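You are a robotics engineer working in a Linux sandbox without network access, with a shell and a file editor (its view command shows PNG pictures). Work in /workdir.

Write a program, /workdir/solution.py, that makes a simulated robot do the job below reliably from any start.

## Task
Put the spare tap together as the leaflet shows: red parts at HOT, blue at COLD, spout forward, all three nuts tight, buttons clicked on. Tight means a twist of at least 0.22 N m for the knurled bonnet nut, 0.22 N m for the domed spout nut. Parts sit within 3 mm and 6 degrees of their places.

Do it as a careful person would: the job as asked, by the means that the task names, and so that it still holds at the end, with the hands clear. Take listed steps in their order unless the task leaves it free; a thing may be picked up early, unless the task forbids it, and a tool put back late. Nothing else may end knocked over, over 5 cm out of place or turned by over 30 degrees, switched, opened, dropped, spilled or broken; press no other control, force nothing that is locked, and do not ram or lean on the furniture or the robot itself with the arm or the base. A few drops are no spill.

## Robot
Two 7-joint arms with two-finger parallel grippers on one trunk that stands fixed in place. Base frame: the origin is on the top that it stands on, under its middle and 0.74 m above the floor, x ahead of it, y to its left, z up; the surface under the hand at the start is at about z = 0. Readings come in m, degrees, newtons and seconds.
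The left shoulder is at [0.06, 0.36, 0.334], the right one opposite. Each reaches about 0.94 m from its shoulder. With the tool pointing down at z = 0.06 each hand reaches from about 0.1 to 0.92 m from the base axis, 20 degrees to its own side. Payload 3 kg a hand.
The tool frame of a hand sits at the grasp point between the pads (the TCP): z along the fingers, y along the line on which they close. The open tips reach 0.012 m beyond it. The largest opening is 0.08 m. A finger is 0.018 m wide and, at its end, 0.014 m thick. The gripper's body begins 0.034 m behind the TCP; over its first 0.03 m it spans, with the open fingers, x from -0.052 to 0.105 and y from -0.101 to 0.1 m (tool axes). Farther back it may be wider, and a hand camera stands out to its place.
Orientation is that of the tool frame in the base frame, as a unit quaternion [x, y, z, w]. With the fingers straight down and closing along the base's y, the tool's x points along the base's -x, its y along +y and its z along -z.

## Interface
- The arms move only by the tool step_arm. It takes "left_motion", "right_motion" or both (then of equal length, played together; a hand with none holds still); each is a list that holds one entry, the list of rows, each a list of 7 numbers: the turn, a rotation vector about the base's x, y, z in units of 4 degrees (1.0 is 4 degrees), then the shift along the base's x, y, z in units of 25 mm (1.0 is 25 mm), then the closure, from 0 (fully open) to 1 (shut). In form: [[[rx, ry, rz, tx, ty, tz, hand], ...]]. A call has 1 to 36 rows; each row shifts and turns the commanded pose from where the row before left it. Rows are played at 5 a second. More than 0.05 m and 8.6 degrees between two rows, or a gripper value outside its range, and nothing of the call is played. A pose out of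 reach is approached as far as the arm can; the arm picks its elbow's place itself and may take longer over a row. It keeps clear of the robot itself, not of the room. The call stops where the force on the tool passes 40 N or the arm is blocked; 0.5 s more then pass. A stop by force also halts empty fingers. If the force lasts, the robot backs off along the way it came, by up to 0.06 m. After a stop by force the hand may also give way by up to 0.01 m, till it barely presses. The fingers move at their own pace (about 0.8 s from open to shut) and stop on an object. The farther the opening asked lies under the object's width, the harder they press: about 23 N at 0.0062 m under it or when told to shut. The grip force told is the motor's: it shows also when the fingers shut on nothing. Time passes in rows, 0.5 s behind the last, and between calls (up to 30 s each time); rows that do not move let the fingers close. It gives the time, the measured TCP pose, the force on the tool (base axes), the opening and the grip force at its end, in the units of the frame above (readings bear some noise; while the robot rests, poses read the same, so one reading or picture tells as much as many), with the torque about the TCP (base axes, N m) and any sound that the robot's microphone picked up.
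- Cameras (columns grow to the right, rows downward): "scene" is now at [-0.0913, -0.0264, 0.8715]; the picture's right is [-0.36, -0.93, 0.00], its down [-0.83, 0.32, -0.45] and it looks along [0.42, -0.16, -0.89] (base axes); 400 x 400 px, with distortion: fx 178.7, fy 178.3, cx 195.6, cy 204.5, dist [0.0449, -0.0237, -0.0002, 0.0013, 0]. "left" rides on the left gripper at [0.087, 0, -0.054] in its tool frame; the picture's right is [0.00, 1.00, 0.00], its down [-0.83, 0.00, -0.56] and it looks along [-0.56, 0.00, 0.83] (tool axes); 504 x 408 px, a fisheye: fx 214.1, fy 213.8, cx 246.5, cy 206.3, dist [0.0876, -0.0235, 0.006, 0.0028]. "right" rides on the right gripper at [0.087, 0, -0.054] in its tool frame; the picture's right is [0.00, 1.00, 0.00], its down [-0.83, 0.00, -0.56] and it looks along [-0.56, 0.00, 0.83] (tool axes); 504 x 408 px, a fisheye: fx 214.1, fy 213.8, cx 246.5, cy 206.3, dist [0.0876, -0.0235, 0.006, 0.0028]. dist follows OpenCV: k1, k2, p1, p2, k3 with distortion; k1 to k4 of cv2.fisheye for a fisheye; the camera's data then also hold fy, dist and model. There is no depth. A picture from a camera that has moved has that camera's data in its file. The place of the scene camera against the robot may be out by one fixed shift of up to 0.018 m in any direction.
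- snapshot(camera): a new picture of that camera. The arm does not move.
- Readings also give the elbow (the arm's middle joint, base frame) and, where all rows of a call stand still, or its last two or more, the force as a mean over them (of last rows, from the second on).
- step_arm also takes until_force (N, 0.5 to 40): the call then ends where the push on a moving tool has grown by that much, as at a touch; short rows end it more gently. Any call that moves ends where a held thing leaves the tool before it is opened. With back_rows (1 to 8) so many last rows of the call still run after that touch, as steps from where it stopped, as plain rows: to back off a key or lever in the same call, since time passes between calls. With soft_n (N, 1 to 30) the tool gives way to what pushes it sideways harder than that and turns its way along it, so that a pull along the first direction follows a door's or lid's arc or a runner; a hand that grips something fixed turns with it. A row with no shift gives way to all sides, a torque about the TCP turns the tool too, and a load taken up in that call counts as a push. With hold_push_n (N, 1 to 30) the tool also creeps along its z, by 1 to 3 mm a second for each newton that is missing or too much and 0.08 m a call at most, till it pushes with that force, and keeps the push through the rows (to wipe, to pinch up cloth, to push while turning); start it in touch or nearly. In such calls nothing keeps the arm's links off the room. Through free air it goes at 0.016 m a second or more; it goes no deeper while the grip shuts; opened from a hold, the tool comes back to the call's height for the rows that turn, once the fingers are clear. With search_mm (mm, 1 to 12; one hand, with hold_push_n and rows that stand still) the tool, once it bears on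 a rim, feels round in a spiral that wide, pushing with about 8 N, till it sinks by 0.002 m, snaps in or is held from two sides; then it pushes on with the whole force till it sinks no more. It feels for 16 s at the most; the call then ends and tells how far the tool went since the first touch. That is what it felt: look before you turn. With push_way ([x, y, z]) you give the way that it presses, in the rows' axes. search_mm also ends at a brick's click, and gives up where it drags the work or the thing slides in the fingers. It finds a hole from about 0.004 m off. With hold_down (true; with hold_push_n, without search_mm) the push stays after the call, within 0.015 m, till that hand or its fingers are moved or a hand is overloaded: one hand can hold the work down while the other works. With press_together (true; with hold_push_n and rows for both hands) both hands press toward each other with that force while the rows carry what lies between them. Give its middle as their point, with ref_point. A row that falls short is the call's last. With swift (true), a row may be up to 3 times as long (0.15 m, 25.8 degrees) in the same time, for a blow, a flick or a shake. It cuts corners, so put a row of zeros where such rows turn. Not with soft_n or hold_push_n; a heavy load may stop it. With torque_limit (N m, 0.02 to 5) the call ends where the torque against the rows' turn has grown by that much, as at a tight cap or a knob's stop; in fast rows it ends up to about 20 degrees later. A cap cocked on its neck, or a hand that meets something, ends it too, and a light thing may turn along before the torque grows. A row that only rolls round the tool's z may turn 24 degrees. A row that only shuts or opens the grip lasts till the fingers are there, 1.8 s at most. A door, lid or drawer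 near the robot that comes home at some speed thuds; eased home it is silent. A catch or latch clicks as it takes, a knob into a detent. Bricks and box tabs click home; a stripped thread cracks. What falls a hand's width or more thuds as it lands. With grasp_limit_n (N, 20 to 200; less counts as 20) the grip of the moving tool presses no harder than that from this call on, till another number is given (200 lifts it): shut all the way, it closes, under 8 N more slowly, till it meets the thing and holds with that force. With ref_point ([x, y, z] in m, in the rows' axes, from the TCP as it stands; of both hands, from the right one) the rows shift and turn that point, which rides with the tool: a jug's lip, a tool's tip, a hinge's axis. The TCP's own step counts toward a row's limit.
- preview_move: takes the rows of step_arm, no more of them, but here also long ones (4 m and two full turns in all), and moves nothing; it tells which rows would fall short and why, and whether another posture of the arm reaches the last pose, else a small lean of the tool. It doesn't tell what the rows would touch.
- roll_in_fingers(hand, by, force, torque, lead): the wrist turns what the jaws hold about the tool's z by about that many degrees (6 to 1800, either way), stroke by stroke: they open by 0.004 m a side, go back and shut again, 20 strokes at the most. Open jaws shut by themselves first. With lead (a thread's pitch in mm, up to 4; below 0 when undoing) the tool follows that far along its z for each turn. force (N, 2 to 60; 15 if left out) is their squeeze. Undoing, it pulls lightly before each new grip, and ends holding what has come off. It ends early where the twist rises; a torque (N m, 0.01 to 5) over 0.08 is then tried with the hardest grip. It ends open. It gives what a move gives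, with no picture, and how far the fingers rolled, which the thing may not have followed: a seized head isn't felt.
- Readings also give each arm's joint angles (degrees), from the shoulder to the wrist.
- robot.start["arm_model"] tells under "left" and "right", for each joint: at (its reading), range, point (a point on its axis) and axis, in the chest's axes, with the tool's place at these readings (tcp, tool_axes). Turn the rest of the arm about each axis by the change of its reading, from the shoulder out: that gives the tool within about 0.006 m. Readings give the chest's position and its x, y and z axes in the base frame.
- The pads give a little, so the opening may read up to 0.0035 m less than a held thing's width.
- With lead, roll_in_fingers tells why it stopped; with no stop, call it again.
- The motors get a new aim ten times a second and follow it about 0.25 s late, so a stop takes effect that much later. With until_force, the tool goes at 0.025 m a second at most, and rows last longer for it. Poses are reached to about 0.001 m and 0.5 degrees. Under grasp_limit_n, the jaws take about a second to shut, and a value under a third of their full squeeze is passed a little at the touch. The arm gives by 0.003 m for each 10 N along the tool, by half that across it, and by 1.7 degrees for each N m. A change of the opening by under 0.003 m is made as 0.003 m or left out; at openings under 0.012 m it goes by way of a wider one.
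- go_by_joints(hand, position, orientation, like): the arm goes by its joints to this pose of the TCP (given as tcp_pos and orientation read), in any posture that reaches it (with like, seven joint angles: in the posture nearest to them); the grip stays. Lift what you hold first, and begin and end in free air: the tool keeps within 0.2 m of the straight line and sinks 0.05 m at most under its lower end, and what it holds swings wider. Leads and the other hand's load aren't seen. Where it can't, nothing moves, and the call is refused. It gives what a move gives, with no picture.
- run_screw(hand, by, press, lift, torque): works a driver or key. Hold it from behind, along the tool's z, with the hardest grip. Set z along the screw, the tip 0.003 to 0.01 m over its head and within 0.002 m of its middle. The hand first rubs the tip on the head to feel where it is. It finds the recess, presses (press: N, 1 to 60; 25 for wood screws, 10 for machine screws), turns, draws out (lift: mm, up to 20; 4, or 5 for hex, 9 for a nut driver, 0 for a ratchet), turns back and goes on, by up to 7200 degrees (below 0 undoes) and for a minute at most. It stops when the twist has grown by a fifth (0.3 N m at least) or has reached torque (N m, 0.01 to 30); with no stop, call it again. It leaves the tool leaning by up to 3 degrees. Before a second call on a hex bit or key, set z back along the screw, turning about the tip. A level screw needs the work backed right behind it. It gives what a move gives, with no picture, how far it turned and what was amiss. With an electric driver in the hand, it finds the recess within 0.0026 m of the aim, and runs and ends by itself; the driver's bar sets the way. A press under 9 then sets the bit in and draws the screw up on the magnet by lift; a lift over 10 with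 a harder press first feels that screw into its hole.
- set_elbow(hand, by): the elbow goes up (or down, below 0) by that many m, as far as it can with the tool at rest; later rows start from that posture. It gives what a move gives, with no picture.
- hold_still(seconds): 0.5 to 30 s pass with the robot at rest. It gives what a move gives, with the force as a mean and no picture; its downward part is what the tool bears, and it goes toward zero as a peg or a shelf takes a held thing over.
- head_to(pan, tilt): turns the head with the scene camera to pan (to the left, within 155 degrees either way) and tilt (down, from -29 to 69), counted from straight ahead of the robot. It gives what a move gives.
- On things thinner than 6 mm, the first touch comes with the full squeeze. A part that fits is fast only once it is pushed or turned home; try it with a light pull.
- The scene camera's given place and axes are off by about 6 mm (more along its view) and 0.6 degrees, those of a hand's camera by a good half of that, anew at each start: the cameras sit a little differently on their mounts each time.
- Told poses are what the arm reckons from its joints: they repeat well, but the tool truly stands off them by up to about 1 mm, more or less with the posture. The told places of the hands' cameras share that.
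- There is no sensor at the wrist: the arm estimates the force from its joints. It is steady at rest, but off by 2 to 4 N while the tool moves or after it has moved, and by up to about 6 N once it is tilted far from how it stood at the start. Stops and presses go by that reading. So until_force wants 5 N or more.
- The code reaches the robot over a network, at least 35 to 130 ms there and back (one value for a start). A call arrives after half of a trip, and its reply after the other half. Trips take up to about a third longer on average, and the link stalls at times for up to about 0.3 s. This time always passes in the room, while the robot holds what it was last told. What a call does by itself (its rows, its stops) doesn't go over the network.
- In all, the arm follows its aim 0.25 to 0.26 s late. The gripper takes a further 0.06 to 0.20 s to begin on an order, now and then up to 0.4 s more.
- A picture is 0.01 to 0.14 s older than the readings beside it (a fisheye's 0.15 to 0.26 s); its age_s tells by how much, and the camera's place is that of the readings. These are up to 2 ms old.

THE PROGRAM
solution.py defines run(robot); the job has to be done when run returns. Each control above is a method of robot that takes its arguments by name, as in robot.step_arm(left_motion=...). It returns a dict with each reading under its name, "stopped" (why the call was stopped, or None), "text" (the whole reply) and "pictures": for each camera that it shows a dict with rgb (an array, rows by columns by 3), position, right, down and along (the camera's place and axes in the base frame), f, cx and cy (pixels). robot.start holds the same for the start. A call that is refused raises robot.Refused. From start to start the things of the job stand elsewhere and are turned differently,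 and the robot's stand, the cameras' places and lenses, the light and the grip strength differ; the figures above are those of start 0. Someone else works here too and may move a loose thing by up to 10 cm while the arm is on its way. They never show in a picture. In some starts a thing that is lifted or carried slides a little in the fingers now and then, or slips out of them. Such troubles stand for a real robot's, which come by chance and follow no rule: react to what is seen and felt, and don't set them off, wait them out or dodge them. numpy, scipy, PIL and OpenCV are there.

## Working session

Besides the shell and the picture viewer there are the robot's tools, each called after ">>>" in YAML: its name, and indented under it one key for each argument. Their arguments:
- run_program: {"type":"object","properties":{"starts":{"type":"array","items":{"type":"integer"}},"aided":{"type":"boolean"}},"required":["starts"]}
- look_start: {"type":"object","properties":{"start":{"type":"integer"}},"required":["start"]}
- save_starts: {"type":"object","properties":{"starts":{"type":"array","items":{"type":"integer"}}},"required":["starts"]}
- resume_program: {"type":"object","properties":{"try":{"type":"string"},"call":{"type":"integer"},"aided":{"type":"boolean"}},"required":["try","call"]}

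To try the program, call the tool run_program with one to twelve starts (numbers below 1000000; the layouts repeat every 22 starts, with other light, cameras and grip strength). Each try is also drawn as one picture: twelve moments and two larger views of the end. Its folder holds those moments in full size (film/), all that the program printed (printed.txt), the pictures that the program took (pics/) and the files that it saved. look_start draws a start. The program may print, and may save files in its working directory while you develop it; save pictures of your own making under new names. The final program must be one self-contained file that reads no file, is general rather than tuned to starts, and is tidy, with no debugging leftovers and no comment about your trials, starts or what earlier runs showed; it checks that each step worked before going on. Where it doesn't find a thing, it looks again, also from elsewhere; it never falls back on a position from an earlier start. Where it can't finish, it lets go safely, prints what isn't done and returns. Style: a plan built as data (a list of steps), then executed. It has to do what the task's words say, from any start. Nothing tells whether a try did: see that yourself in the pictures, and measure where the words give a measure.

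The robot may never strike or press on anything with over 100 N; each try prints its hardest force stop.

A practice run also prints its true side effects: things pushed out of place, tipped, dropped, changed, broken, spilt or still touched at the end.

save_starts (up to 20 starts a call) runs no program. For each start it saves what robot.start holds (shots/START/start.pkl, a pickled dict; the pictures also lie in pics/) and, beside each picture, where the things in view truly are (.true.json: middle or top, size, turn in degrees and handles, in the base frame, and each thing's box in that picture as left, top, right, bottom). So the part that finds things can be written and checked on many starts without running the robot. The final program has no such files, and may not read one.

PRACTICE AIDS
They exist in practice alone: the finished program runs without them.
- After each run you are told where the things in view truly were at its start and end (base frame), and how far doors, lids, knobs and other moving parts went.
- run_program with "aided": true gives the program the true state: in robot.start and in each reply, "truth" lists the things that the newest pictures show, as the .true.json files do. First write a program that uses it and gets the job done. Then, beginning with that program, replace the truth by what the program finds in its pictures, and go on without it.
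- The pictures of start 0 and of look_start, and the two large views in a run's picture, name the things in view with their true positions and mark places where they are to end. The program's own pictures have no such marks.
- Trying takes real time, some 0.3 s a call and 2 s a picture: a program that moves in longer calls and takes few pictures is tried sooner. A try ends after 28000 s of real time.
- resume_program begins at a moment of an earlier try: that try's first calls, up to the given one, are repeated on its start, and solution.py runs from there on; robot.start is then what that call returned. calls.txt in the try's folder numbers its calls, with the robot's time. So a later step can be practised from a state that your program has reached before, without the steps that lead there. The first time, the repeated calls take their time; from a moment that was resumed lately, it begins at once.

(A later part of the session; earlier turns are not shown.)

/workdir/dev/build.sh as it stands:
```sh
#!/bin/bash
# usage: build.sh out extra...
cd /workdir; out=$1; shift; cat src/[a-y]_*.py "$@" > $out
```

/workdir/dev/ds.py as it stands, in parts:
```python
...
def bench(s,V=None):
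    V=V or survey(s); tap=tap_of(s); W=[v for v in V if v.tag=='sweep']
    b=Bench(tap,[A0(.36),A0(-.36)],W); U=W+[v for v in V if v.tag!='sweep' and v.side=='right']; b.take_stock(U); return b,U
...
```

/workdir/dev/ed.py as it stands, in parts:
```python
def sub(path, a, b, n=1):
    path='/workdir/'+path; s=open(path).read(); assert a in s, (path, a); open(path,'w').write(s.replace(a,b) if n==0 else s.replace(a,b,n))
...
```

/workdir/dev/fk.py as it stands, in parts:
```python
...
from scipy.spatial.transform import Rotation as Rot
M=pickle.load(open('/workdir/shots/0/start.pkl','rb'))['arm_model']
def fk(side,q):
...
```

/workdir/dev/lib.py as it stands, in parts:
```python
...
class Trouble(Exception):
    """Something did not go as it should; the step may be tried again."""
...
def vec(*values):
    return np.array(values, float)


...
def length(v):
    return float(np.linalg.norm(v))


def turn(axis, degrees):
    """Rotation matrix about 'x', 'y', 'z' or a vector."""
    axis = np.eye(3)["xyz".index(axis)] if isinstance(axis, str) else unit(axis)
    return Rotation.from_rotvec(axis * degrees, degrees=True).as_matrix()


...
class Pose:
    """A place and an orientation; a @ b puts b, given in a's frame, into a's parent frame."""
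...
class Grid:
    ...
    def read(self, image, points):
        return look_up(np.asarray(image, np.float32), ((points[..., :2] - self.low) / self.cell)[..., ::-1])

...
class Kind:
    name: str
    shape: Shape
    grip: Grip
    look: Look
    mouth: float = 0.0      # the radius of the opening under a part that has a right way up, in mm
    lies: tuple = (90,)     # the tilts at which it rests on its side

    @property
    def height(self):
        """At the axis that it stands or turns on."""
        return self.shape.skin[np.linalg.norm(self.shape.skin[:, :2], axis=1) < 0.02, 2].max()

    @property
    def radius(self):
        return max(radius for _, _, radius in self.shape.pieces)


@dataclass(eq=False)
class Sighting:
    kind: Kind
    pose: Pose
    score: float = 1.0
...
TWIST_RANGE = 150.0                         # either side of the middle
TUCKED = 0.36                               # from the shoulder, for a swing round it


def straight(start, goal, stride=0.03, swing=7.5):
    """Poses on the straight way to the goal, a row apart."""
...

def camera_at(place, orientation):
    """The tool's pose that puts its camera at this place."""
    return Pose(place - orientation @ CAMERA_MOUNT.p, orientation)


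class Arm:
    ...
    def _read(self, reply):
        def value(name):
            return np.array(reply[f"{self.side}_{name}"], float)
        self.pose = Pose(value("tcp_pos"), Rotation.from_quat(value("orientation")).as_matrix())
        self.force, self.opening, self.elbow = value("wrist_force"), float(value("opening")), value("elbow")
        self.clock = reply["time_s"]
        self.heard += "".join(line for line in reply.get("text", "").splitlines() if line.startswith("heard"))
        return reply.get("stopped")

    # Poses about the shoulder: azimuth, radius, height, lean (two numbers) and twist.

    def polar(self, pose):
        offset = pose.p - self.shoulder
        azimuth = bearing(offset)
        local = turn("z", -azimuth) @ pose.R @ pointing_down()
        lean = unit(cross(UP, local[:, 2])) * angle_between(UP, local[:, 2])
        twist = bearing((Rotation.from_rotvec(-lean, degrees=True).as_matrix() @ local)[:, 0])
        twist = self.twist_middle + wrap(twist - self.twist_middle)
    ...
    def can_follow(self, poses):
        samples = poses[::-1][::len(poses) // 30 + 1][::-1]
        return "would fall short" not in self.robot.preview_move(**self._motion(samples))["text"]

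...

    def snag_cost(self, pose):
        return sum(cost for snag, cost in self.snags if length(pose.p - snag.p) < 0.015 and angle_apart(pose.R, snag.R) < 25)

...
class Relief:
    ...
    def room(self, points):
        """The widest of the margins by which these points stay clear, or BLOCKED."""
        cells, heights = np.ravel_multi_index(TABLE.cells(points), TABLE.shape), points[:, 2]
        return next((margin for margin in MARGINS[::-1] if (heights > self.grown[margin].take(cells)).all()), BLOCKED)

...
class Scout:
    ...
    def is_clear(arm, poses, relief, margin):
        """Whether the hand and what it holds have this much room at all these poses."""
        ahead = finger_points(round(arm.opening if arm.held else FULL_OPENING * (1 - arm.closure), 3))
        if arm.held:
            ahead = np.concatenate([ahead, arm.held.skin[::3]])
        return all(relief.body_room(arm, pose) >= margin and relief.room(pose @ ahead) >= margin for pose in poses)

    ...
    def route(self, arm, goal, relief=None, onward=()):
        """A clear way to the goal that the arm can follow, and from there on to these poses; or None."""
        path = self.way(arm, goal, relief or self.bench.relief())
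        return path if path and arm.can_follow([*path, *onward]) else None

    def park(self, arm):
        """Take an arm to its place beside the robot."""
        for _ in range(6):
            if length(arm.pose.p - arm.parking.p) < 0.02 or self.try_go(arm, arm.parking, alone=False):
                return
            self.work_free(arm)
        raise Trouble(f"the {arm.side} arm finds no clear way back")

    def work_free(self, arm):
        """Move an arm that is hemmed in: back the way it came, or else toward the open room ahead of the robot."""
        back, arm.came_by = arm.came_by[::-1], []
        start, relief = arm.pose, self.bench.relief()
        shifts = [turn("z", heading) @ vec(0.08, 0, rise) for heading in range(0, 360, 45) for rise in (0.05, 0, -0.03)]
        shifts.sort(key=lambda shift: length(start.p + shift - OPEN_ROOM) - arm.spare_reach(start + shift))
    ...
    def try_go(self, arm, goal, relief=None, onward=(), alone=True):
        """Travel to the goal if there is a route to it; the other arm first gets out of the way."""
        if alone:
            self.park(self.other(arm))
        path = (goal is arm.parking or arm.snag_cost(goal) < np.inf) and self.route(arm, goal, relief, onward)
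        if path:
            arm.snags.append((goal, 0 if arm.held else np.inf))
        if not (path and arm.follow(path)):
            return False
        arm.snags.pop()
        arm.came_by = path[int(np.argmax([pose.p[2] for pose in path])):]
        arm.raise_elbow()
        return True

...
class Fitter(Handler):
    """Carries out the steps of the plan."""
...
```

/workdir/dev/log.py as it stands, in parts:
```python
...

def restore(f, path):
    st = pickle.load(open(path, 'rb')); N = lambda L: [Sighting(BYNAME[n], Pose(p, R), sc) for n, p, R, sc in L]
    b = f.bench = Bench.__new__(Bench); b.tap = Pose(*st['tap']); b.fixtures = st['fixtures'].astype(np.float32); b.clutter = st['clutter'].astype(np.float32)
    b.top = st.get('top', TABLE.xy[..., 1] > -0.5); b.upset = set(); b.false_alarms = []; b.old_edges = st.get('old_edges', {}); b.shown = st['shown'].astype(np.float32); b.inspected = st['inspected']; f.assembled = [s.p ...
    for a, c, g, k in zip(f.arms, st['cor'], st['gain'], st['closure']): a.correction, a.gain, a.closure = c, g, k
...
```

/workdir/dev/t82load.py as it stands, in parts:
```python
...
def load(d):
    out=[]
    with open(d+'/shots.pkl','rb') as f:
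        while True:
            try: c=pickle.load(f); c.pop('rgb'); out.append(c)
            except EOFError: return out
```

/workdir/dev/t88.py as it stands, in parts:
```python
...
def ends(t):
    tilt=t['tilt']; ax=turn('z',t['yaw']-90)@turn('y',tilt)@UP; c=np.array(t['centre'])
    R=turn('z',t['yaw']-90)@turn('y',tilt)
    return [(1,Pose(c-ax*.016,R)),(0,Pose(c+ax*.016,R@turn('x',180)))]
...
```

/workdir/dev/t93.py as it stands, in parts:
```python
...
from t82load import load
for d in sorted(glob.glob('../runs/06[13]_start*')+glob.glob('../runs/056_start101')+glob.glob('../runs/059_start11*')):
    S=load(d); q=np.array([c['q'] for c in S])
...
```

```bash
cd /workdir; PYTHONPATH=dev python - <<'E'
from ed import *
sub('src/g_arm.py','''for a swing round it

''','''for a swing round it
PLAIN_POSTURE = vec(0, -35, 0, 150, 0, 65, -45)     # the joints with the hand ahead of the shoulder, high and pointing down

''')
sub('src/g_arm.py','''def camera_at(''','''def joint_way(corners, swing):
    """Joint angles on the straight ways from each corner to the next, at most this swing apart."""
    return [joints for a, b in zip(corners, corners[1:])
            for joints in np.linspace(a, b, int(np.ceil(abs(b - a).max() / swing)) + 1)[1:]]


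def camera_at(''')
sub('src/g_arm.py','''        self.clock = reply["time_s"]
''','''        self.joints, self.clock = value("joint angles"), reply["time_s"]
''')
sub('src/g_arm.py','''    # Poses about the shoulder''','''    @property
    def contorted(self):
        """Whether the upper arm or the forearm has rolled so far round that the joints are soon at their ends."""
        return abs(self.joints[[2, 4]]).max() > 90

    def tool_at(self, joints):
        """The tool's pose at these joint angles."""
        model = {name: np.array(values) for name, values in self.robot.start["arm_model"][self.side].items()}
        pose = Pose(self.shoulder - model["point"][0])
        for point, axis, change in zip(model["point"], model["axis"], joints - model["at"]):
            pose = pose @ Pose(point, turn(axis, change)) @ Pose(-point)
        return pose @ Pose(model["tcp"], model["tool_axes"].T)

    # Poses about the shoulder''')
sub('src/g_arm.py','''    def snag_cost(''','''    def go_by_joints(self, joints):
        pose = self.tool_at(joints)
        if stopped := self._read(self.robot.go_by_joints(hand=self.side, position=pose.p.tolist(), like=joints.tolist(),
                                                         orientation=Rotation.from_matrix(pose.R).as_quat().tolist())):
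            raise Trouble(f"the {self.side} arm was stopped: {stopped}")

    def snag_cost(''')
sub('src/i_scout.py','''        path = self.way(arm, goal, relief or self.bench.relief())
        return path if path and arm.can_follow([*path, *onward]) else None
''','''        path = self.way(arm, goal, relief or self.bench.relief())
        return path if path and arm.can_follow([*path, *onward]) else None

    def untwist(self, arm):
        """Take a contorted arm to its plain posture, all joints at once or some of them first; tells whether there was room."""
        relief, azimuth = self.bench.relief(), np.clip(arm.polar(arm.pose)[0], -40, 40)
        for first, heading in itertools.product((range(7), range(4), (1, 3), (4, 5, 6)), (azimuth, 0, 35, -35)):
            plain = PLAIN_POSTURE - heading * np.eye(7)[0]
            corners = [arm.joints, np.where(np.isin(range(7), first), plain, arm.joints), plain]
            if self.is_clear(arm, map(arm.tool_at, joint_way(corners, 5)), relief, 0.010):
                arm.came_by = []
                for joints in joint_way(corners, 25):
                    arm.go_by_joints(joints)
                return True
        return False
''')
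sub('src/i_scout.py','''        path = (goal is arm.parking or arm.snag_cost(goal) < np.inf) and self.route(arm, goal, relief, onward)
        if path:
''','''        if goal is not arm.parking and arm.snag_cost(goal) == np.inf:
            return False
        path = self.route(arm, goal, relief, onward)
        if not path and arm.contorted and self.untwist(arm):
            path = self.route(arm, goal, relief, onward)
        if path:
''')
E
dev/build.sh dev/lib.py; cat dev/fake.py | head -50; cd dev; export OMP_NUM_THREADS=1 OPENBLAS_NUM_THREADS=1; cat > t94.py <<'E'
from lib import *
import pickle,glob,time
from t82load import load
exec(open('log.py').read()[open('log.py').read().index('def restore'):])
class R:
    start=pickle.load(open('/workdir/shots/0/start.pkl','rb'))
for run in ('063_start143','061_start121','061_start128','063_start149','063_start142'):
    S=[c for c in load('../runs/'+run) if max(abs(c['q'][2]),abs(c['q'][4]))>90 and c['step'] is not None]
    if run=='063_start143': S=[dict(q=[104.2,-24.9,-103.3,137.4,142.4,-28.2,-179.1],side='right',step=15,p=None)]+S[::25]
    for c in S[:8]:
        f=Fitter(R); restore(f,f"../runs/{run}/state{c['step']}.pkl"); a=f.arms[c['side']=='right']; a.joints=np.array(c['q']); a.pose=a.tool_at(a.joints); a.closure=0
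        way=[]; a.go_by_joints=lambda j: way.append(a.tool_at(j).p); t=time.time()
        ok=f.untwist(a); w=np.array(way)*1000 if way else np.zeros((1,3))
        print(run,c['step'],a.joints.astype(int),(a.pose.p*1000).round(),'err',c['p'] is not None and round(length(a.pose.p-c['p'])*1000,1),ok,len(way),'minz',w[:,2].min().round(),'maxx',w[:,0].max().round(),w[-1].round(),'%.1fs'%(time.time()-t))
E
python t94.py
```

```text
from data import *
import lib
Arm.grips=lambda s:True
class Fake:
    class Refused(Exception): pass
    def __init__(s,start):
        s.start=start; s.st=dict(start); s.n=0; s.rows=0
    def set_elbow(s,**k): return dict(s.st,text='')
    def preview_move(s,**k): return {'text':''}
    def step_arm(s,**k):
        s.n+=1
        for side in('left','right'):
            if side+'_motion' in k:
                p=np.array(s.st[side+'_tcp_pos']); R=Rotation.from_quat(s.st[side+'_orientation'])
                for r in k[side+'_motion'][0]:
                    assert length(r[3:6])*0.025<0.0501 and (length(r[:3])*4<8.6 or length(r[:2])<0.05),r
                    p=p+np.array(r[3:6])*0.025; R=Rotation.from_rotvec(np.array(r[:3])*4,degrees=True)*R; s.rows+=1
                s.st[side+'_tcp_pos']=p; s.st[side+'_orientation']=R.as_quat(); s.st[side+'_opening']=0.08*(1-r[6])
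        return dict(s.st,stopped='t' if 'torque_limit' in k else None,text='heard: snap')
class F(Fitter):
    def look_closely(s,arm,seen,relief):
        P=arm.polar(arm.pose); a=s.A[0]; print(arm.side[0],seen.kind.name.split()[-1],*(seen.pose.p[:2]*1000).round().astype(int),'L%.0f c%.0f'%(length(P[3:5]),a.cost)+(' SHOVE%s'%(a.shove[:2]*1000).round() if a.shove is not None else ' off%.0f'%(a.grasp.local(a.entry.p)[1]*1000) if abs(a.grasp.local(a.entry.p)[1])>.001 else ''),end=';') if a.cost>8 or not a.suits else None; return seen
    def come_down(s,seen,A): s.A=A; return super().come_down(seen,A)
    def look_for(s,seen):
        if seen.score<.38: print('look',end=';'); return
        if seen not in s.bench.loose: seen.score=.9; s.bench.loose.append(seen)
    def scan(s,p,h=0): return []
    def find(s,kind,count=1):
        f=[x for x in s.bench.sightings(kind) if x.score>.38][:count]
        if not f: print('MISSING',kind.name,end=';')
        return f or [Sighting(kind,Pose(vec(.4,-.65,0)))]
    def sight_port(s,st,axis): return axis
    def line_up(s,axis,R,h): s.worker.move(Pose(axis+UP*h,R)@s.worker.held.pose.inverse()); return axis
    def confirm(s,*a): pass
    def screw(s,*a): pass
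    def sight_fitted_spout(s,sp):
        if not all(s.peek(sp.middle,h,.1) for h in (100,260)): print('NOPEEK',end=';')
    def swing(s,sp,a): print('swing%.0f'%a,end=';'); super().swing(sp,a)
    def hand_over(s,g): t=super().hand_over(g); gr=t.held.pose.inverse(); print(' pass',t.side[0],round(TUBE.local(gr.p)[0]*1000),round(roll_round_tube(gr)),end=';'); return t
    @staticmethod
    def check_grip(a): pass
class V0:
    tool=Pose(np.zeros(3))
    def blank(s,p): pass
Arm.look=lambda s:V0()

import os
def setup(s):
    f=F(Fake(pickle.load(open(f'/workdir/shots/{s%22}/start.pkl','rb')))); f.helper,f.worker=f.arms; f.sweep(); path=f'/workdir/dev/bench{s}.pkl'
    if not os.path.exists(path):
063_start143 15 [ 104  -24 -103  137  142  -28 -179] [ 442. -399.  153.] err False True 6 minz 205.0 maxx 586.0 [ 415. -324.  346.] 0.0s
063_start143 0 [-96  -8 123 158  18  28 -10] [ 377. -222.   79.] err 0.3 True 5 minz 100.0 maxx 433.0 [ 417. -360.  346.] 0.0s
063_start143 15 [  93   -2 -137  149   29   62   24] [ 348. -533.  143.] err 0.9 True 6 minz 138.0 maxx 399.0 [ 366. -177.  346.] 0.0s
063_start143 15 [ 152   19 -153  163   25   42   36] [ 387. -367.  172.] err 0.6 False 0 minz 0.0 maxx 0.0 [0. 0. 0.] 0.1s
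063_start143 15 [  94   -1 -138  149   30   62   24] [ 348. -530.  143.] err 0.5 True 6 minz 138.0 maxx 398.0 [ 367. -178.  346.] 0.0s
063_start143 15 [ 159   19 -161  164   21   41   39] [ 386. -366.  171.] err 0.1 False 0 minz 0.0 maxx 0.0 [0. 0. 0.] 0.1s
063_start143 15 [  99   -1 -143  149   30   62   24] [ 349. -531.  143.] err 0.3 True 6 minz 135.0 maxx 397.0 [ 368. -178.  346.] 0.0s
061_start121 3 [ 57  11 -27 159 -96  -4 -82] [ 288. -130.   62.] err 0.6 True 4 minz 131.0 maxx 491.0 [ 334. -590.  346.] 0.0s
061_start121 3 [ -53  -29  127  170    4  -14 -105] [259. -93.  45.] err 0.3 True 10 minz 123.0 maxx 565.0 [ 334. -590.  346.] 0.0s
061_start121 3 [-98  -2 137 168  25  19  13] [ 292. -191.   62.] err 0.2 True 6 minz 62.0 maxx 401.0 [ 349. -570.  346.] 0.0s
061_start121 3 [-110   -4  136  151   19   48   10] [ 353. -193.  105.] err 1.3 True 6 minz 103.0 maxx 408.0 [ 370. -537.  346.] 0.0s
061_start121 3 [ 21   9  10 160 -96   2 -82] [ 277. -125.   62.] err 0.3 True 4 minz 130.0 maxx 478.0 [ 334. -590.  346.] 0.0s
061_start121 3 [-68  -7 123 158 -43  45 -27] [ 308. -159.   93.] err 0.5 True 5 minz 121.0 maxx 407.0 [ 337. -585.  346.] 0.0s
061_start121 3 [-87  -2 130 156   5  21 -42] [358. -97. 114.] err 0.8 True 6 minz 106.0 maxx 441.0 [ 417. -360.  346.] 0.0s
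061_start121 3 [-94   3 124 167 -10  14 -40] [ 343. -182.   94.] err 0.7 True 6 minz 81.0 maxx 391.0 [ 353. -155.  346.] 0.0s
061_start128 5 [-79 -17 162 145  39  24  46] [129.  68.  62.] err 0.6 True 11 minz 73.0 maxx 549.0 [ 334. -590.  346.] 0.0s
061_start128 5 [-84 -14 153 149  27  28  13] [219.   7.  64.] err 1.0 True 7 minz 71.0 maxx 439.0 [ 417. -360.  346.] 0.0s
061_start128 5 [-79 -22 149 127  32  58  17] [181.  96. 105.] err 0.3 True 6 minz 124.0 maxx 478.0 [ 334. -590.  346.] 0.0s
061_start128 5 [-63 -26 142 130  19  44 -24] [164. 107.  78.] err 0.7 True 6 minz 125.0 maxx 490.0 [ 334. -590.  346.] 0.0s
061_start128 5 [-62 -25 141 137  20  38 -28] [176.  61.  57.] err 0.5 True 6 minz 105.0 maxx 478.0 [ 334. -590.  346.] 0.0s
061_start128 5 [-73 -12 136 135  50  46  53] [243. 100. 155.] err 1.0 True 6 minz 153.0 maxx 480.0 [ 334. -590.  346.] 0.0s
061_start128 5 [-76 -12 137 133  23  62  13] [244.  35. 154.] err 0.5 True 6 minz 156.0 maxx 456.0 [ 334. -590.  346.] 0.0s
061_start128 5 [-110  -32  161  101   22   86   10] [328.  85. 143.] err 0.4 True 7 minz 149.0 maxx 513.0 [ 334. -590.  346.] 0.0s
063_start149 4 [  56   16   11  130 -129    9  -46] [218. 161. 143.] err 0.6 True 6 minz 210.0 maxx 581.0 [ 334. -590.  346.] 0.0s
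063_start149 5 [  75   26   -5  130 -122    2  -46] [171. 115.  45.] err 0.8 True 5 minz 142.0 maxx 522.0 [ 417. -360.  346.] 0.0s
063_start149 5 [  61   27    6  131 -118    6  -56] [185. 119.  45.] err 0.4 True 5 minz 136.0 maxx 521.0 [ 417. -360.  346.] 0.0s
063_start149 7 [  54   25    8  136 -125   29  -26] [284.  72.  33.] err 0.9 True 6 minz 110.0 maxx 432.0 [ 353. -155.  346.] 0.0s
063_start149 12 [ 125  -64  -90  134   28   12 -193] [537.  -4. 300.] err 1.7 True 6 minz 346.0 maxx 523.0 [ 353. -155.  346.] 0.0s
063_start149 12 [ 128  -32  -95  130   62   28 -209] [535.  -3. 300.] err 0.7 True 7 minz 346.0 maxx 535.0 [ 417. -360.  346.] 0.0s
063_start149 14 [-29 -10 119 171  -4  46 -13] [ 112. -223.   56.] err 0.2 False 0 minz 0.0 maxx 0.0 [0. 0. 0.] 0.0s
063_start149 14 [  8 -58 111 167  55  71 -58] [ 112. -223.   56.] err 0.6 False 0 minz 0.0 maxx 0.0 [0. 0. 0.] 0.0s
063_start142 14 [ 55  35  15 119 -90  11 -85] [ 193. -213.   45.] err 0.8 False 0 minz 0.0 maxx 0.0 [0. 0. 0.] 0.0s
```

```bash
cd /workdir; wc -l src/*.py; cat dev/res.sh; cat dev/r3.py; cat /tmp/l.py | head -50
```

```text
    98 src/a_head.py
   260 src/b_view.py
   201 src/b_wfit.py
    61 src/c_tap.py
    67 src/c_tz_room.py
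   172 src/d_parts.py
    76 src/d_tumbled.py
   136 src/e_spout.py
   204 src/g_arm.py
   186 src/h_bench.py
   217 src/i_scout.py
   615 src/j_handle.py
   397 src/k_fit.py
    29 src/l_plan.py
    12 src/m_run.py
  2731 total
#!/bin/bash
# res.sh RUN STEP [runner]: build a resuming solution with the state embedded
cd /workdir; python - "$@" <<'P'
import sys,pickle,zlib,base64,glob,os
d=glob.glob(f'/workdir/runs/{sys.argv[1]}*')[0]; raw=open(f'{d}/state{sys.argv[2]}.pkl','rb').read()
open('/tmp/st.py','w').write(f"\nimport base64\nSTATE='state{sys.argv[2]}.pkl'\nopen(STATE,'wb').write(zlib.decompress(base64.b64decode({base64.b64encode(zlib.compress(raw))!r})))\n")
print(os.path.basename(d),'call',pickle.loads(raw)['n'])
P
dev/build.sh solution.py dev/log.py /tmp/st.py ${3:-dev/r3.py}

def run(robot):
    global SPY
    SPY = Spy(robot); f = Fitter(SPY)
    restore(f, STATE); first = int(STATE.split('state')[-1][:-4])
    try:
        for step in PLAN[first:globals().get('LAST', 99)]:
            if not f.insist(f.carry_out, step): break
        f.insist(f.stand_down); say('finished', quiet=False)
    except Exception:
        say(SPY.step, brief(), quiet=False)
NUT_DRAG=-1.5
_restore=restore
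def restore(f,path):
    _restore(f,path); b=f.bench
    for st in PLAN[:13]: f.axes[st]=st.placed(b.tap).pose.p*(1,1,0)
def _tr(r,s,*a): say('  truth',[(t['name'][:12],t['yaw'],t['centre'][2]) for t in SPY.truth if 'spout' in t['name']])
hook(Fitter,'sight_fitted_spout',_tr)
```

```bash
cd /workdir; cat src/i_scout.py
```

```text
# ---------------------------------------------------------------- moving about and looking

SWEEPS = {  # camera places and attitudes (x, y, z, yaw, pitch) that cover the table
    "left": ((0.44, 0.2, 0.36, 0, 20), (0.28, 0.2, 0.3, -20, 30), (0.13, 0.12, 0.3, -60, 30), (0.29, 0.02, 0.3, -30, 25)),
    "right": ((0.44, 0.02, 0.36, 20, 20), (0.44, -0.18, 0.36, 10, 20), (0.3, -0.16, 0.3, 20, 25), (0.15, -0.16, 0.3, 60, 30),
              (0.44, -0.38, 0.36, 0, 20), (0.26, -0.36, 0.3, 0, 32), (0.2, -0.58, 0.3, -40, 30)),
}
OPEN_ROOM = vec(0.45, 0, 0.35)
PATIENCE = 4500     # seconds


class Scout:
    """Takes the arms over the table and keeps the bench's record up to date."""

    def __init__(self, robot):
        self.robot = robot
        self.arms = [Arm(robot, "left"), Arm(robot, "right")]
        self.bench = self.worker = self.helper = None
        self.assembled = []     # the parts as they are to end

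    @staticmethod
    def is_clear(arm, poses, relief, margin):
        """Whether the hand and what it holds have this much room at all these poses."""
        ahead = finger_points(round(arm.opening if arm.held else FULL_OPENING * (1 - arm.closure), 3))
        if arm.held:
            ahead = np.concatenate([ahead, arm.held.skin[::3]])
        return all(relief.body_room(arm, pose) >= margin and relief.room(pose @ ahead) >= margin for pose in poses)

    def way(self, arm, goal, relief):
        """Poses that lead up, over and down to the goal, clear of everything; or None."""
        def climb(pose, height):
            return [arm.within_reach(pose + UP * rise) for rise in np.arange(0, max(height - pose.p[2], MM), 0.025)]

        def clear(poses, margin):
            return self.is_clear(arm, poses, relief, margin)
        direct = straight(arm.pose, goal)
        if len(direct) <= 4 and clear(direct, 0.005) and abs(arm.twist(goal) - arm.twist(arm.pose)) < 60:
            return direct
        for margin, tuck, height in [*itertools.product([0.010], (False, True), (0.19, 0.25, 0.31, 0.37, 0.43)),
                                     *itertools.product([0.0], (False, True), [0.34])]:
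            up, down = climb(arm.pose, height), climb(goal, height)[::-1]
            stops = [up[-1], arm.tucked(up[-1]), arm.tucked(down[0]), down[0]] if tuck else [up[-1], down[0]]
            over = [arm.within_reach(pose) for a, b in zip(stops, stops[1:]) for pose in arm.arc(a, b)]
            if clear(over, margin) and clear(down[:-1], 0.0 if margin else GRAZE):
                corners = [arm.pose, *up[1:], *over, *down[1:-1], goal]
                return [pose for a, b in zip(corners, corners[1:]) for pose in straight(a, b, 0.046, 8.4)]
        return None

    def route(self, arm, goal, relief=None, onward=()):
        """A clear way to the goal that the arm can follow, and from there on to these poses; or None."""
        path = self.way(arm, goal, relief or self.bench.relief())
        return path if path and arm.can_follow([*path, *onward]) else None

    def untwist(self, arm):
        """Take a contorted arm to its plain posture, all joints at once or some of them first; tells whether there was room."""
        relief, azimuth = self.bench.relief(), np.clip(arm.polar(arm.pose)[0], -40, 40)
        for first, heading in itertools.product((range(7), range(4), (1, 3), (4, 5, 6)), (azimuth, 0, 35, -35)):
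            plain = PLAIN_POSTURE - heading * np.eye(7)[0]
            corners = [arm.joints, np.where(np.isin(range(7), first), plain, arm.joints), plain]
            if self.is_clear(arm, map(arm.tool_at, joint_way(corners, 5)), relief, 0.010):
                arm.came_by = []
                for joints in joint_way(corners, 25):
                    arm.go_by_joints(joints)
                return True
        return False

    def park(self, arm):
        """Take an arm to its place beside the robot."""
        for _ in range(6):
            if length(arm.pose.p - arm.parking.p) < 0.02 or self.try_go(arm, arm.parking, alone=False):
                return
            self.work_free(arm)
        raise Trouble(f"the {arm.side} arm finds no clear way back")

    def work_free(self, arm):
        """Move an arm that is hemmed in: back the way it came, or else toward the open room ahead of the robot."""
        back, arm.came_by = arm.came_by[::-1], []
        start, relief = arm.pose, self.bench.relief()
        shifts = [turn("z", heading) @ vec(0.08, 0, rise) for heading in range(0, 360, 45) for rise in (0.05, 0, -0.03)]
        shifts.sort(key=lambda shift: length(start.p + shift - OPEN_ROOM) - arm.spare_reach(start + shift))
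        for way in [back] * bool(back) + [[start + shift] for shift in shifts]:
            path = straight(arm.pose, way[0], 0.015) + way[1:]
            if self.is_clear(arm, path[1:], relief, GRAZE) and arm.can_follow(path):
                arm.follow(path)
                if length(arm.pose.p - start.p) > 0.04:
                    return

    def other(self, arm):
        return self.arms[1 - self.arms.index(arm)]

    def try_go(self, arm, goal, relief=None, onward=(), alone=True):
        """Travel to the goal if there is a route to it; the other arm first gets out of the way."""
        if alone:
            self.park(self.other(arm))
        if goal is not arm.parking and arm.snag_cost(goal) == np.inf:
            return False
        path = self.route(arm, goal, relief, onward)
        if not path and arm.contorted and self.untwist(arm):
            path = self.route(arm, goal, relief, onward)
        if path:
            arm.snags.append((goal, 0 if arm.held else np.inf))
        if not (path and arm.follow(path)):
            return False
        arm.snags.pop()
        arm.came_by = path[int(np.argmax([pose.p[2] for pose in path])):]
        arm.raise_elbow()
        return True

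    def sweep(self, shift=(0, 0, 0)):
        """Pictures of the whole table, by arm, taken from above everything that stands on it."""
        views = {}
        for arm in self.arms:
            arm.closure = 0.0
            if self.bench:
                self.park(arm)
            arm.move(arm.within_reach(arm.pose + UP * max(0.36 - arm.pose.p[2], 0)))
            arm.move(arm.tucked(arm.pose))
        for arm in self.arms[::-1]:
            arm.follow(arm.arc(arm.pose, arm.parking))
        for arm in self.arms:
            views[arm] = []
            for *place, yaw, pitch in SWEEPS[arm.side]:
                goal = camera_at(vec(*place) + shift, pointing_down(yaw, pitch))
                arm.follow(arm.arc(arm.pose, arm.within_reach(goal)))
                arm.raise_elbow()
                views[arm].append(arm.look())
            arm.move(arm.tucked(arm.pose))
            arm.follow(arm.arc(arm.pose, arm.parking))
        return views

    def survey(self):
        """Find the tap, calibrate both cameras on it and take stock of the table."""
        for shift in ((0, 0, 0), (-0.04, 0.05, 0.04)):
            views = self.sweep(shift)
            everything = [view for arm in self.arms for view in views[arm]]
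            tap = find_tap(everything)
            if tap:
                break
        else:
            raise Trouble("the tap is nowhere to be seen")
        self.worker, self.helper = sorted(self.arms, key=lambda arm: length(arm.shoulder - tap.p))
        for arm in self.arms:
            arm.gain = white_balance(views[arm], tap)
            for view in views[arm]:
                view.balance(arm.gain)
        self.bench = Bench(tap, self.arms, everything)
        close = {arm: self.round_the_tap(arm) for arm in (self.helper, self.worker)}
        for arm, doubt in ((self.worker, 0.005), (self.helper, 0.0003)):
            arm.correction, tap, share = calibrate(close[arm] + nearest_views(views[arm], tap.p, 3), tap, doubt)
            if arm is self.worker and share < 0.15:
                raise Trouble("the tap's ports do not show clearly enough")
            for view in views[arm] + close[arm]:
                view.correct(arm.correction)
            if arm is self.worker:
                self.bench = Bench(tap, self.arms, everything)
        beyond = self.peek(tap @ vec(0, -0.26, 0), 180)
        self.bench.take_stock(everything + close[self.worker] + [beyond] * bool(beyond))

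    def round_the_tap(self, arm):
        """Pictures of the tap's ports from all sides."""
        views = []
        stops = (("hot", -135), ("post", -80), ("cold", -25), ("post", 25), ("hot", 80), ("cold", 135))
        for port, twist in stops if arm is self.worker else stops[::2]:
            place = self.bench.tap @ (PORTS[port] * (1, 1, 0) + UP * 0.16)
            yaw = bearing(place - arm.shoulder) + arm.twist_middle + twist
            if self.try_go(arm, arm.within_reach(Pose(place, pointing_down(yaw)))):
                views.append(arm.look())
        return views

    def peek(self, point, heading, aside=0.07, height=0.24):
        """A picture of this point from the side that the heading names; or None."""
        if self.worker.clock > PATIENCE:
            raise Trouble("the job has taken too long")
        place = point * (1, 1, 0) + turn("z", heading) @ vec(aside, 0, height)
        relief = self.bench.relief()
        poses = [camera_at(place, pointing_down(yaw, pitch)) for yaw in range(0, 360, 30) for pitch in (10, 25, 40)]
        harmless = [pose for pose in poses
                    if pose.p[2] > 0.07 or self.bench.clutter[TABLE.cells(pose @ finger_points(FULL_OPENING))].mean() < 0.1]

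        def poor_sight(pose):
            sight, fingers = point - place, pose @ finger_points(FULL_OPENING) - place
            past_a_finger = angle_between(fingers[(unit(fingers) @ sight).argmax()], sight)
            return angle_between((pose @ CAMERA_MOUNT).R[:, 2], sight) + 35 * ramp(past_a_finger, 14, 4)
        for arm in (self.worker, self.helper):
            if arm.held:
                continue
            arm.closure = 0.0
            poses = [pose for pose in harmless if arm.reaches(pose) and self.is_clear(arm, [pose], relief, 0.01)
                     and length(arm.wrist(pose) - self.other(arm).shoulder) > 0.25]
            poses.sort(key=lambda pose: poor_sight(pose) + 0.15 * abs(arm.twist(pose) - arm.twist(arm.pose)))
            if any(self.try_go(arm, pose, relief) for pose in poses[:3]):
                return arm.look()
        return None

    def scan(self, point, first_heading=0):
        """Pictures of this point from three sides; the parts that they show are noted."""
        views = [view for k in range(3) for view in [self.peek(point, first_heading + 120 * k)] if view]
        self.bench.inspected.append(point)
        self.bench.screen(views)
        self.bench.note_parts(views, Grid.around(point, 0.17, TABLE.cell))
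        return views

    def look_twice(self, arm, point, relief):
        """Pictures of this point from straight above, if there is room for that, and from where the hand is."""
        start = arm.pose
        shift = (point - (start @ CAMERA_MOUNT).p) * (1, 1, 0)
        for share, rise in itertools.product((1.0, 0.6), (0.02, 0.05, 0.08)) if length(shift) > 0.025 else ():
            raised = start + UP * rise
            path = straight(start, raised) + straight(raised, raised + share * shift)
            if all(map(arm.reaches, path)) and self.is_clear(arm, path, relief, 0.005) and arm.can_follow(path):
                arm.follow(path)
                view = arm.look()
                arm.follow(path[-2::-1] + [start])
                return [view, arm.look()]
        return [arm.look()]
```

```bash
cd /workdir; cat src/g_arm.py
```

```text
# ---------------------------------------------------------------- arms

FULL_OPENING = 0.08
WRIST_BACK, WRIST_ASIDE = 0.207, 0.088      # the wrist's centre from the TCP
WRIST_REACH = (0.215, 0.712)                # of the wrist's centre from the shoulder
TWIST_RANGE = 150.0                         # either side of the middle
TUCKED = 0.36                               # from the shoulder, for a swing round it
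PLAIN_POSTURE = vec(0, -35, 0, 150, 0, 65, -45)     # the joints with the hand ahead of the shoulder, high and pointing down


def straight(start, goal, stride=0.03, swing=7.5):
    """Poses on the straight way to the goal, a row apart."""
    spin = Rotation.from_matrix(goal.R @ start.R.T).as_rotvec()
    count = max(1, int(np.ceil(max(length(goal.p - start.p) / stride, np.degrees(length(spin)) / swing))))
    return [start.nudged(np.concatenate([goal.p - start.p, spin]) * k / count) for k in range(1, count + 1)]


def joint_way(corners, swing):
    """Joint angles on the straight ways from each corner to the next, at most this swing apart."""
    return [joints for a, b in zip(corners, corners[1:])
            for joints in np.linspace(a, b, int(np.ceil(abs(b - a).max() / swing)) + 1)[1:]]


def camera_at(place, orientation):
    """The tool's pose that puts its camera at this place."""
    return Pose(place - orientation @ CAMERA_MOUNT.p, orientation)


class Arm:
    """One arm: its readings, its reach, its moves and its camera."""

    def __init__(self, robot, side):
        self.robot, self.side = robot, side
        self.sign = 1 if side == "left" else -1
        self.shoulder = np.array(robot.start["chest position"]) + robot.start["arm_model"][side]["point"][0]
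        self.twist_middle = -45.0 * self.sign
        self.parking = self.from_polar((60 * self.sign, TUCKED, 0.36, 0, 0, 0))
        self.correction, self.gain = np.zeros(6), np.ones(3)
        self.closure = 0.0
        self.held = None        # a sighting in the tool's frame
        self.snags = []         # poses that the hand was kept from reaching, each with a cost for trying it again
        self.came_by = []       # the poses of the last journey
        self.heard = ""
        self._read(robot.start)

    def _read(self, reply):
        def value(name):
            return np.array(reply[f"{self.side}_{name}"], float)
        self.pose = Pose(value("tcp_pos"), Rotation.from_quat(value("orientation")).as_matrix())
        self.force, self.opening, self.elbow = value("wrist_force"), float(value("opening")), value("elbow")
        self.joints, self.clock = value("joint angles"), reply["time_s"]
        self.heard += "".join(line for line in reply.get("text", "").splitlines() if line.startswith("heard"))
        return reply.get("stopped")

    @property
    def contorted(self):
        """Whether the upper arm or the forearm has rolled so far round that the joints are soon at their ends."""
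        return abs(self.joints[[2, 4]]).max() > 90

    def tool_at(self, joints):
        """The tool's pose at these joint angles."""
        model = {name: np.array(values) for name, values in self.robot.start["arm_model"][self.side].items()}
        pose = Pose(self.shoulder - model["point"][0])
        for point, axis, change in zip(model["point"], model["axis"], joints - model["at"]):
            pose = pose @ Pose(point, turn(axis, change)) @ Pose(-point)
        return pose @ Pose(model["tcp"], model["tool_axes"].T)

    # Poses about the shoulder: azimuth, radius, height, lean (two numbers) and twist.

    def polar(self, pose):
        offset = pose.p - self.shoulder
        azimuth = bearing(offset)
        local = turn("z", -azimuth) @ pose.R @ pointing_down()
        lean = unit(cross(UP, local[:, 2])) * angle_between(UP, local[:, 2])
        twist = bearing((Rotation.from_rotvec(-lean, degrees=True).as_matrix() @ local)[:, 0])
        twist = self.twist_middle + wrap(twist - self.twist_middle)
        return vec(azimuth, length(offset[:2]), pose.p[2], lean[0], lean[1], twist)

    def from_polar(self, polar):
        azimuth, radius, height, lean_x, lean_y, twist = polar
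        place = self.shoulder * (1, 1, 0) + turn("z", azimuth) @ vec(radius, 0, height)
        lean = Rotation.from_rotvec([lean_x, lean_y, 0], degrees=True).as_matrix()
        return Pose(place, turn("z", azimuth) @ lean @ pointing_down(twist))

    def twist(self, pose):
        """The wrist's twist from the middle of its range."""
        return self.polar(pose)[5] - self.twist_middle

    def wrist(self, pose):
        """Where the wrist's centre is when the tool has this pose."""
        along = pose.R[:, 2]
        flange = pose.p - WRIST_BACK * along
        outward = unit((flange - self.shoulder) * (1, 1, 0))
        return flange - WRIST_ASIDE * unit(cross(along, cross(UP, outward)))

    def spare_reach(self, pose):
        span = length(self.wrist(pose) - self.shoulder)
        return min(span - WRIST_REACH[0], WRIST_REACH[1] - span)

    def reaches(self, pose):
        return self.spare_reach(pose) > 0 and abs(self.twist(pose)) < TWIST_RANGE

    def within_reach(self, pose):
        """The pose, moved toward or away from the shoulder as far as the reach needs."""
        outward = unit((pose.p - self.shoulder) * (1, 1, 0))
        shifts = sorted(np.arange(-0.3, 0.3, 0.005), key=abs)
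        return next((pose + outward * s for s in shifts if self.spare_reach(pose + outward * s) > 0.012), pose)

    def tucked(self, pose):
        """The pose, drawn in toward the shoulder."""
        offset = (pose.p - self.shoulder) * (1, 1, 0)
        return self.within_reach(pose + unit(offset) * min(TUCKED - length(offset), 0))

    def arc(self, start, goal):
        """A way round the shoulder that keeps the wrist's twist within its range."""
        a, b = self.polar(start), self.polar(goal)
        change = b - a
        shift = np.hypot(np.radians(change[0]) * max(a[1], b[1]), length(change[1:3]))
        lean = np.radians(length(a[3:5]) + length(b[3:5]))
        swing = abs(change[0] + change[5]) + length(change[3:5]) + abs(change[0]) * lean
        count = max(1, int(np.ceil(max(shift / 0.04, swing / 7.8))))
        return [self.from_polar(a + change * k / count) for k in range(1, count + 1)]

    # Moves

    def _motion(self, poses):
        rows, last = [], self.pose
        for pose in poses:
            spin = Rotation.from_matrix(pose.R @ last.R.T).as_rotvec(degrees=True)
            rows.append([*map(float, spin / 4), *map(float, (pose.p - last.p) / 0.025), self.closure])
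            last = pose
        return {f"{self.side}_motion": [rows]}

    def can_follow(self, poses):
        samples = poses[::-1][::len(poses) // 30 + 1][::-1]
        return "would fall short" not in self.robot.preview_move(**self._motion(samples))["text"]

    def play(self, poses, give=1.0, **options):
        """Lead the tool through these poses; gives the reason if the move was stopped.

        While the readings agree with the commanded pose, that pose is the steadier of the two and is kept.
        give widens that agreement for moves in which the work bends the arm.
        """
        for first in range(0, len(poses), 36):
            rows = poses[first:first + 36]
            if first and length(rows[0].p - self.pose.p) > 0.048:
                break
            start, aim = self.pose, rows[-1]
            stopped = self._read(self.robot.step_arm(**self._motion(rows), **options))
            if stopped:
                way = unit(aim.p - start.p)
                aim, give = Pose(start.p + way * ((self.pose.p - start.p) @ way), aim.R), 1.0
            if length(self.pose.p - aim.p) < 1.3 * MM * give and angle_apart(self.pose.R, aim.R) < 0.6 * give:
                self.pose = aim
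            if stopped:
                return stopped
        return None

    def follow(self, poses):
        """Move through free air; tells whether the tool got to the last pose, as the robot keeps clear of itself."""
        stopped = self.play(list(poses) + [poses[-1]])
        if stopped and not any(reason in stopped for reason in ("robot's body", "other arm")):
            raise Trouble(f"the {self.side} arm was stopped: {stopped}")
        return not stopped and length(self.pose.p - poses[-1].p) < 0.012

    def move(self, goal, stride=0.03):
        if not self.follow(straight(self.pose, goal, stride)):
            raise Trouble(f"the {self.side} arm fell short of its aim")

    def go_by_joints(self, joints):
        pose = self.tool_at(joints)
        if stopped := self._read(self.robot.go_by_joints(hand=self.side, position=pose.p.tolist(), like=joints.tolist(),
                                                         orientation=Rotation.from_matrix(pose.R).as_quat().tolist())):
            raise Trouble(f"the {self.side} arm was stopped: {stopped}")

    def snag_cost(self, pose):
        return sum(cost for snag, cost in self.snags if length(pose.p - snag.p) < 0.015 and angle_apart(pose.R, snag.R) < 25)

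    def raise_elbow(self):
        """With the elbow swung out the tool stands well off its told place, so the elbow is kept up."""
        across = unit(cross(UP, self.wrist(self.pose) - self.shoulder))
        for _ in range(2):
            if abs((self.elbow - self.shoulder) @ across) > 0.04:
                self._read(self.robot.set_elbow(hand=self.side, by=0.3))

    def feel(self, goal, force, stride):
        """Move slowly until something resists with this force; tells whether it did."""
        return self.play(straight(self.pose, goal, stride), until_force=force) is not None

    def set_opening(self, opening, **options):
        self.closure = float(np.clip(1 - opening / FULL_OPENING, 0, 1))
        self.play([self.pose], give=4, **options)

    def grips(self):
        """Whether the jaws are shut on something as wide as the part that they are to hold."""
        grip, width = self.held.kind.grip, self.held.width
        return self.closure == 1 and max(min(grip.width, width) - grip.give, 0.004) < self.opening < width + 0.002

    def look(self):
        self.play([self.pose])
        picture = self.robot.snapshot(camera=self.side)["pictures"][self.side]
        return View(picture, self.pose.p, self.opening, self.correction, self.gain)
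```

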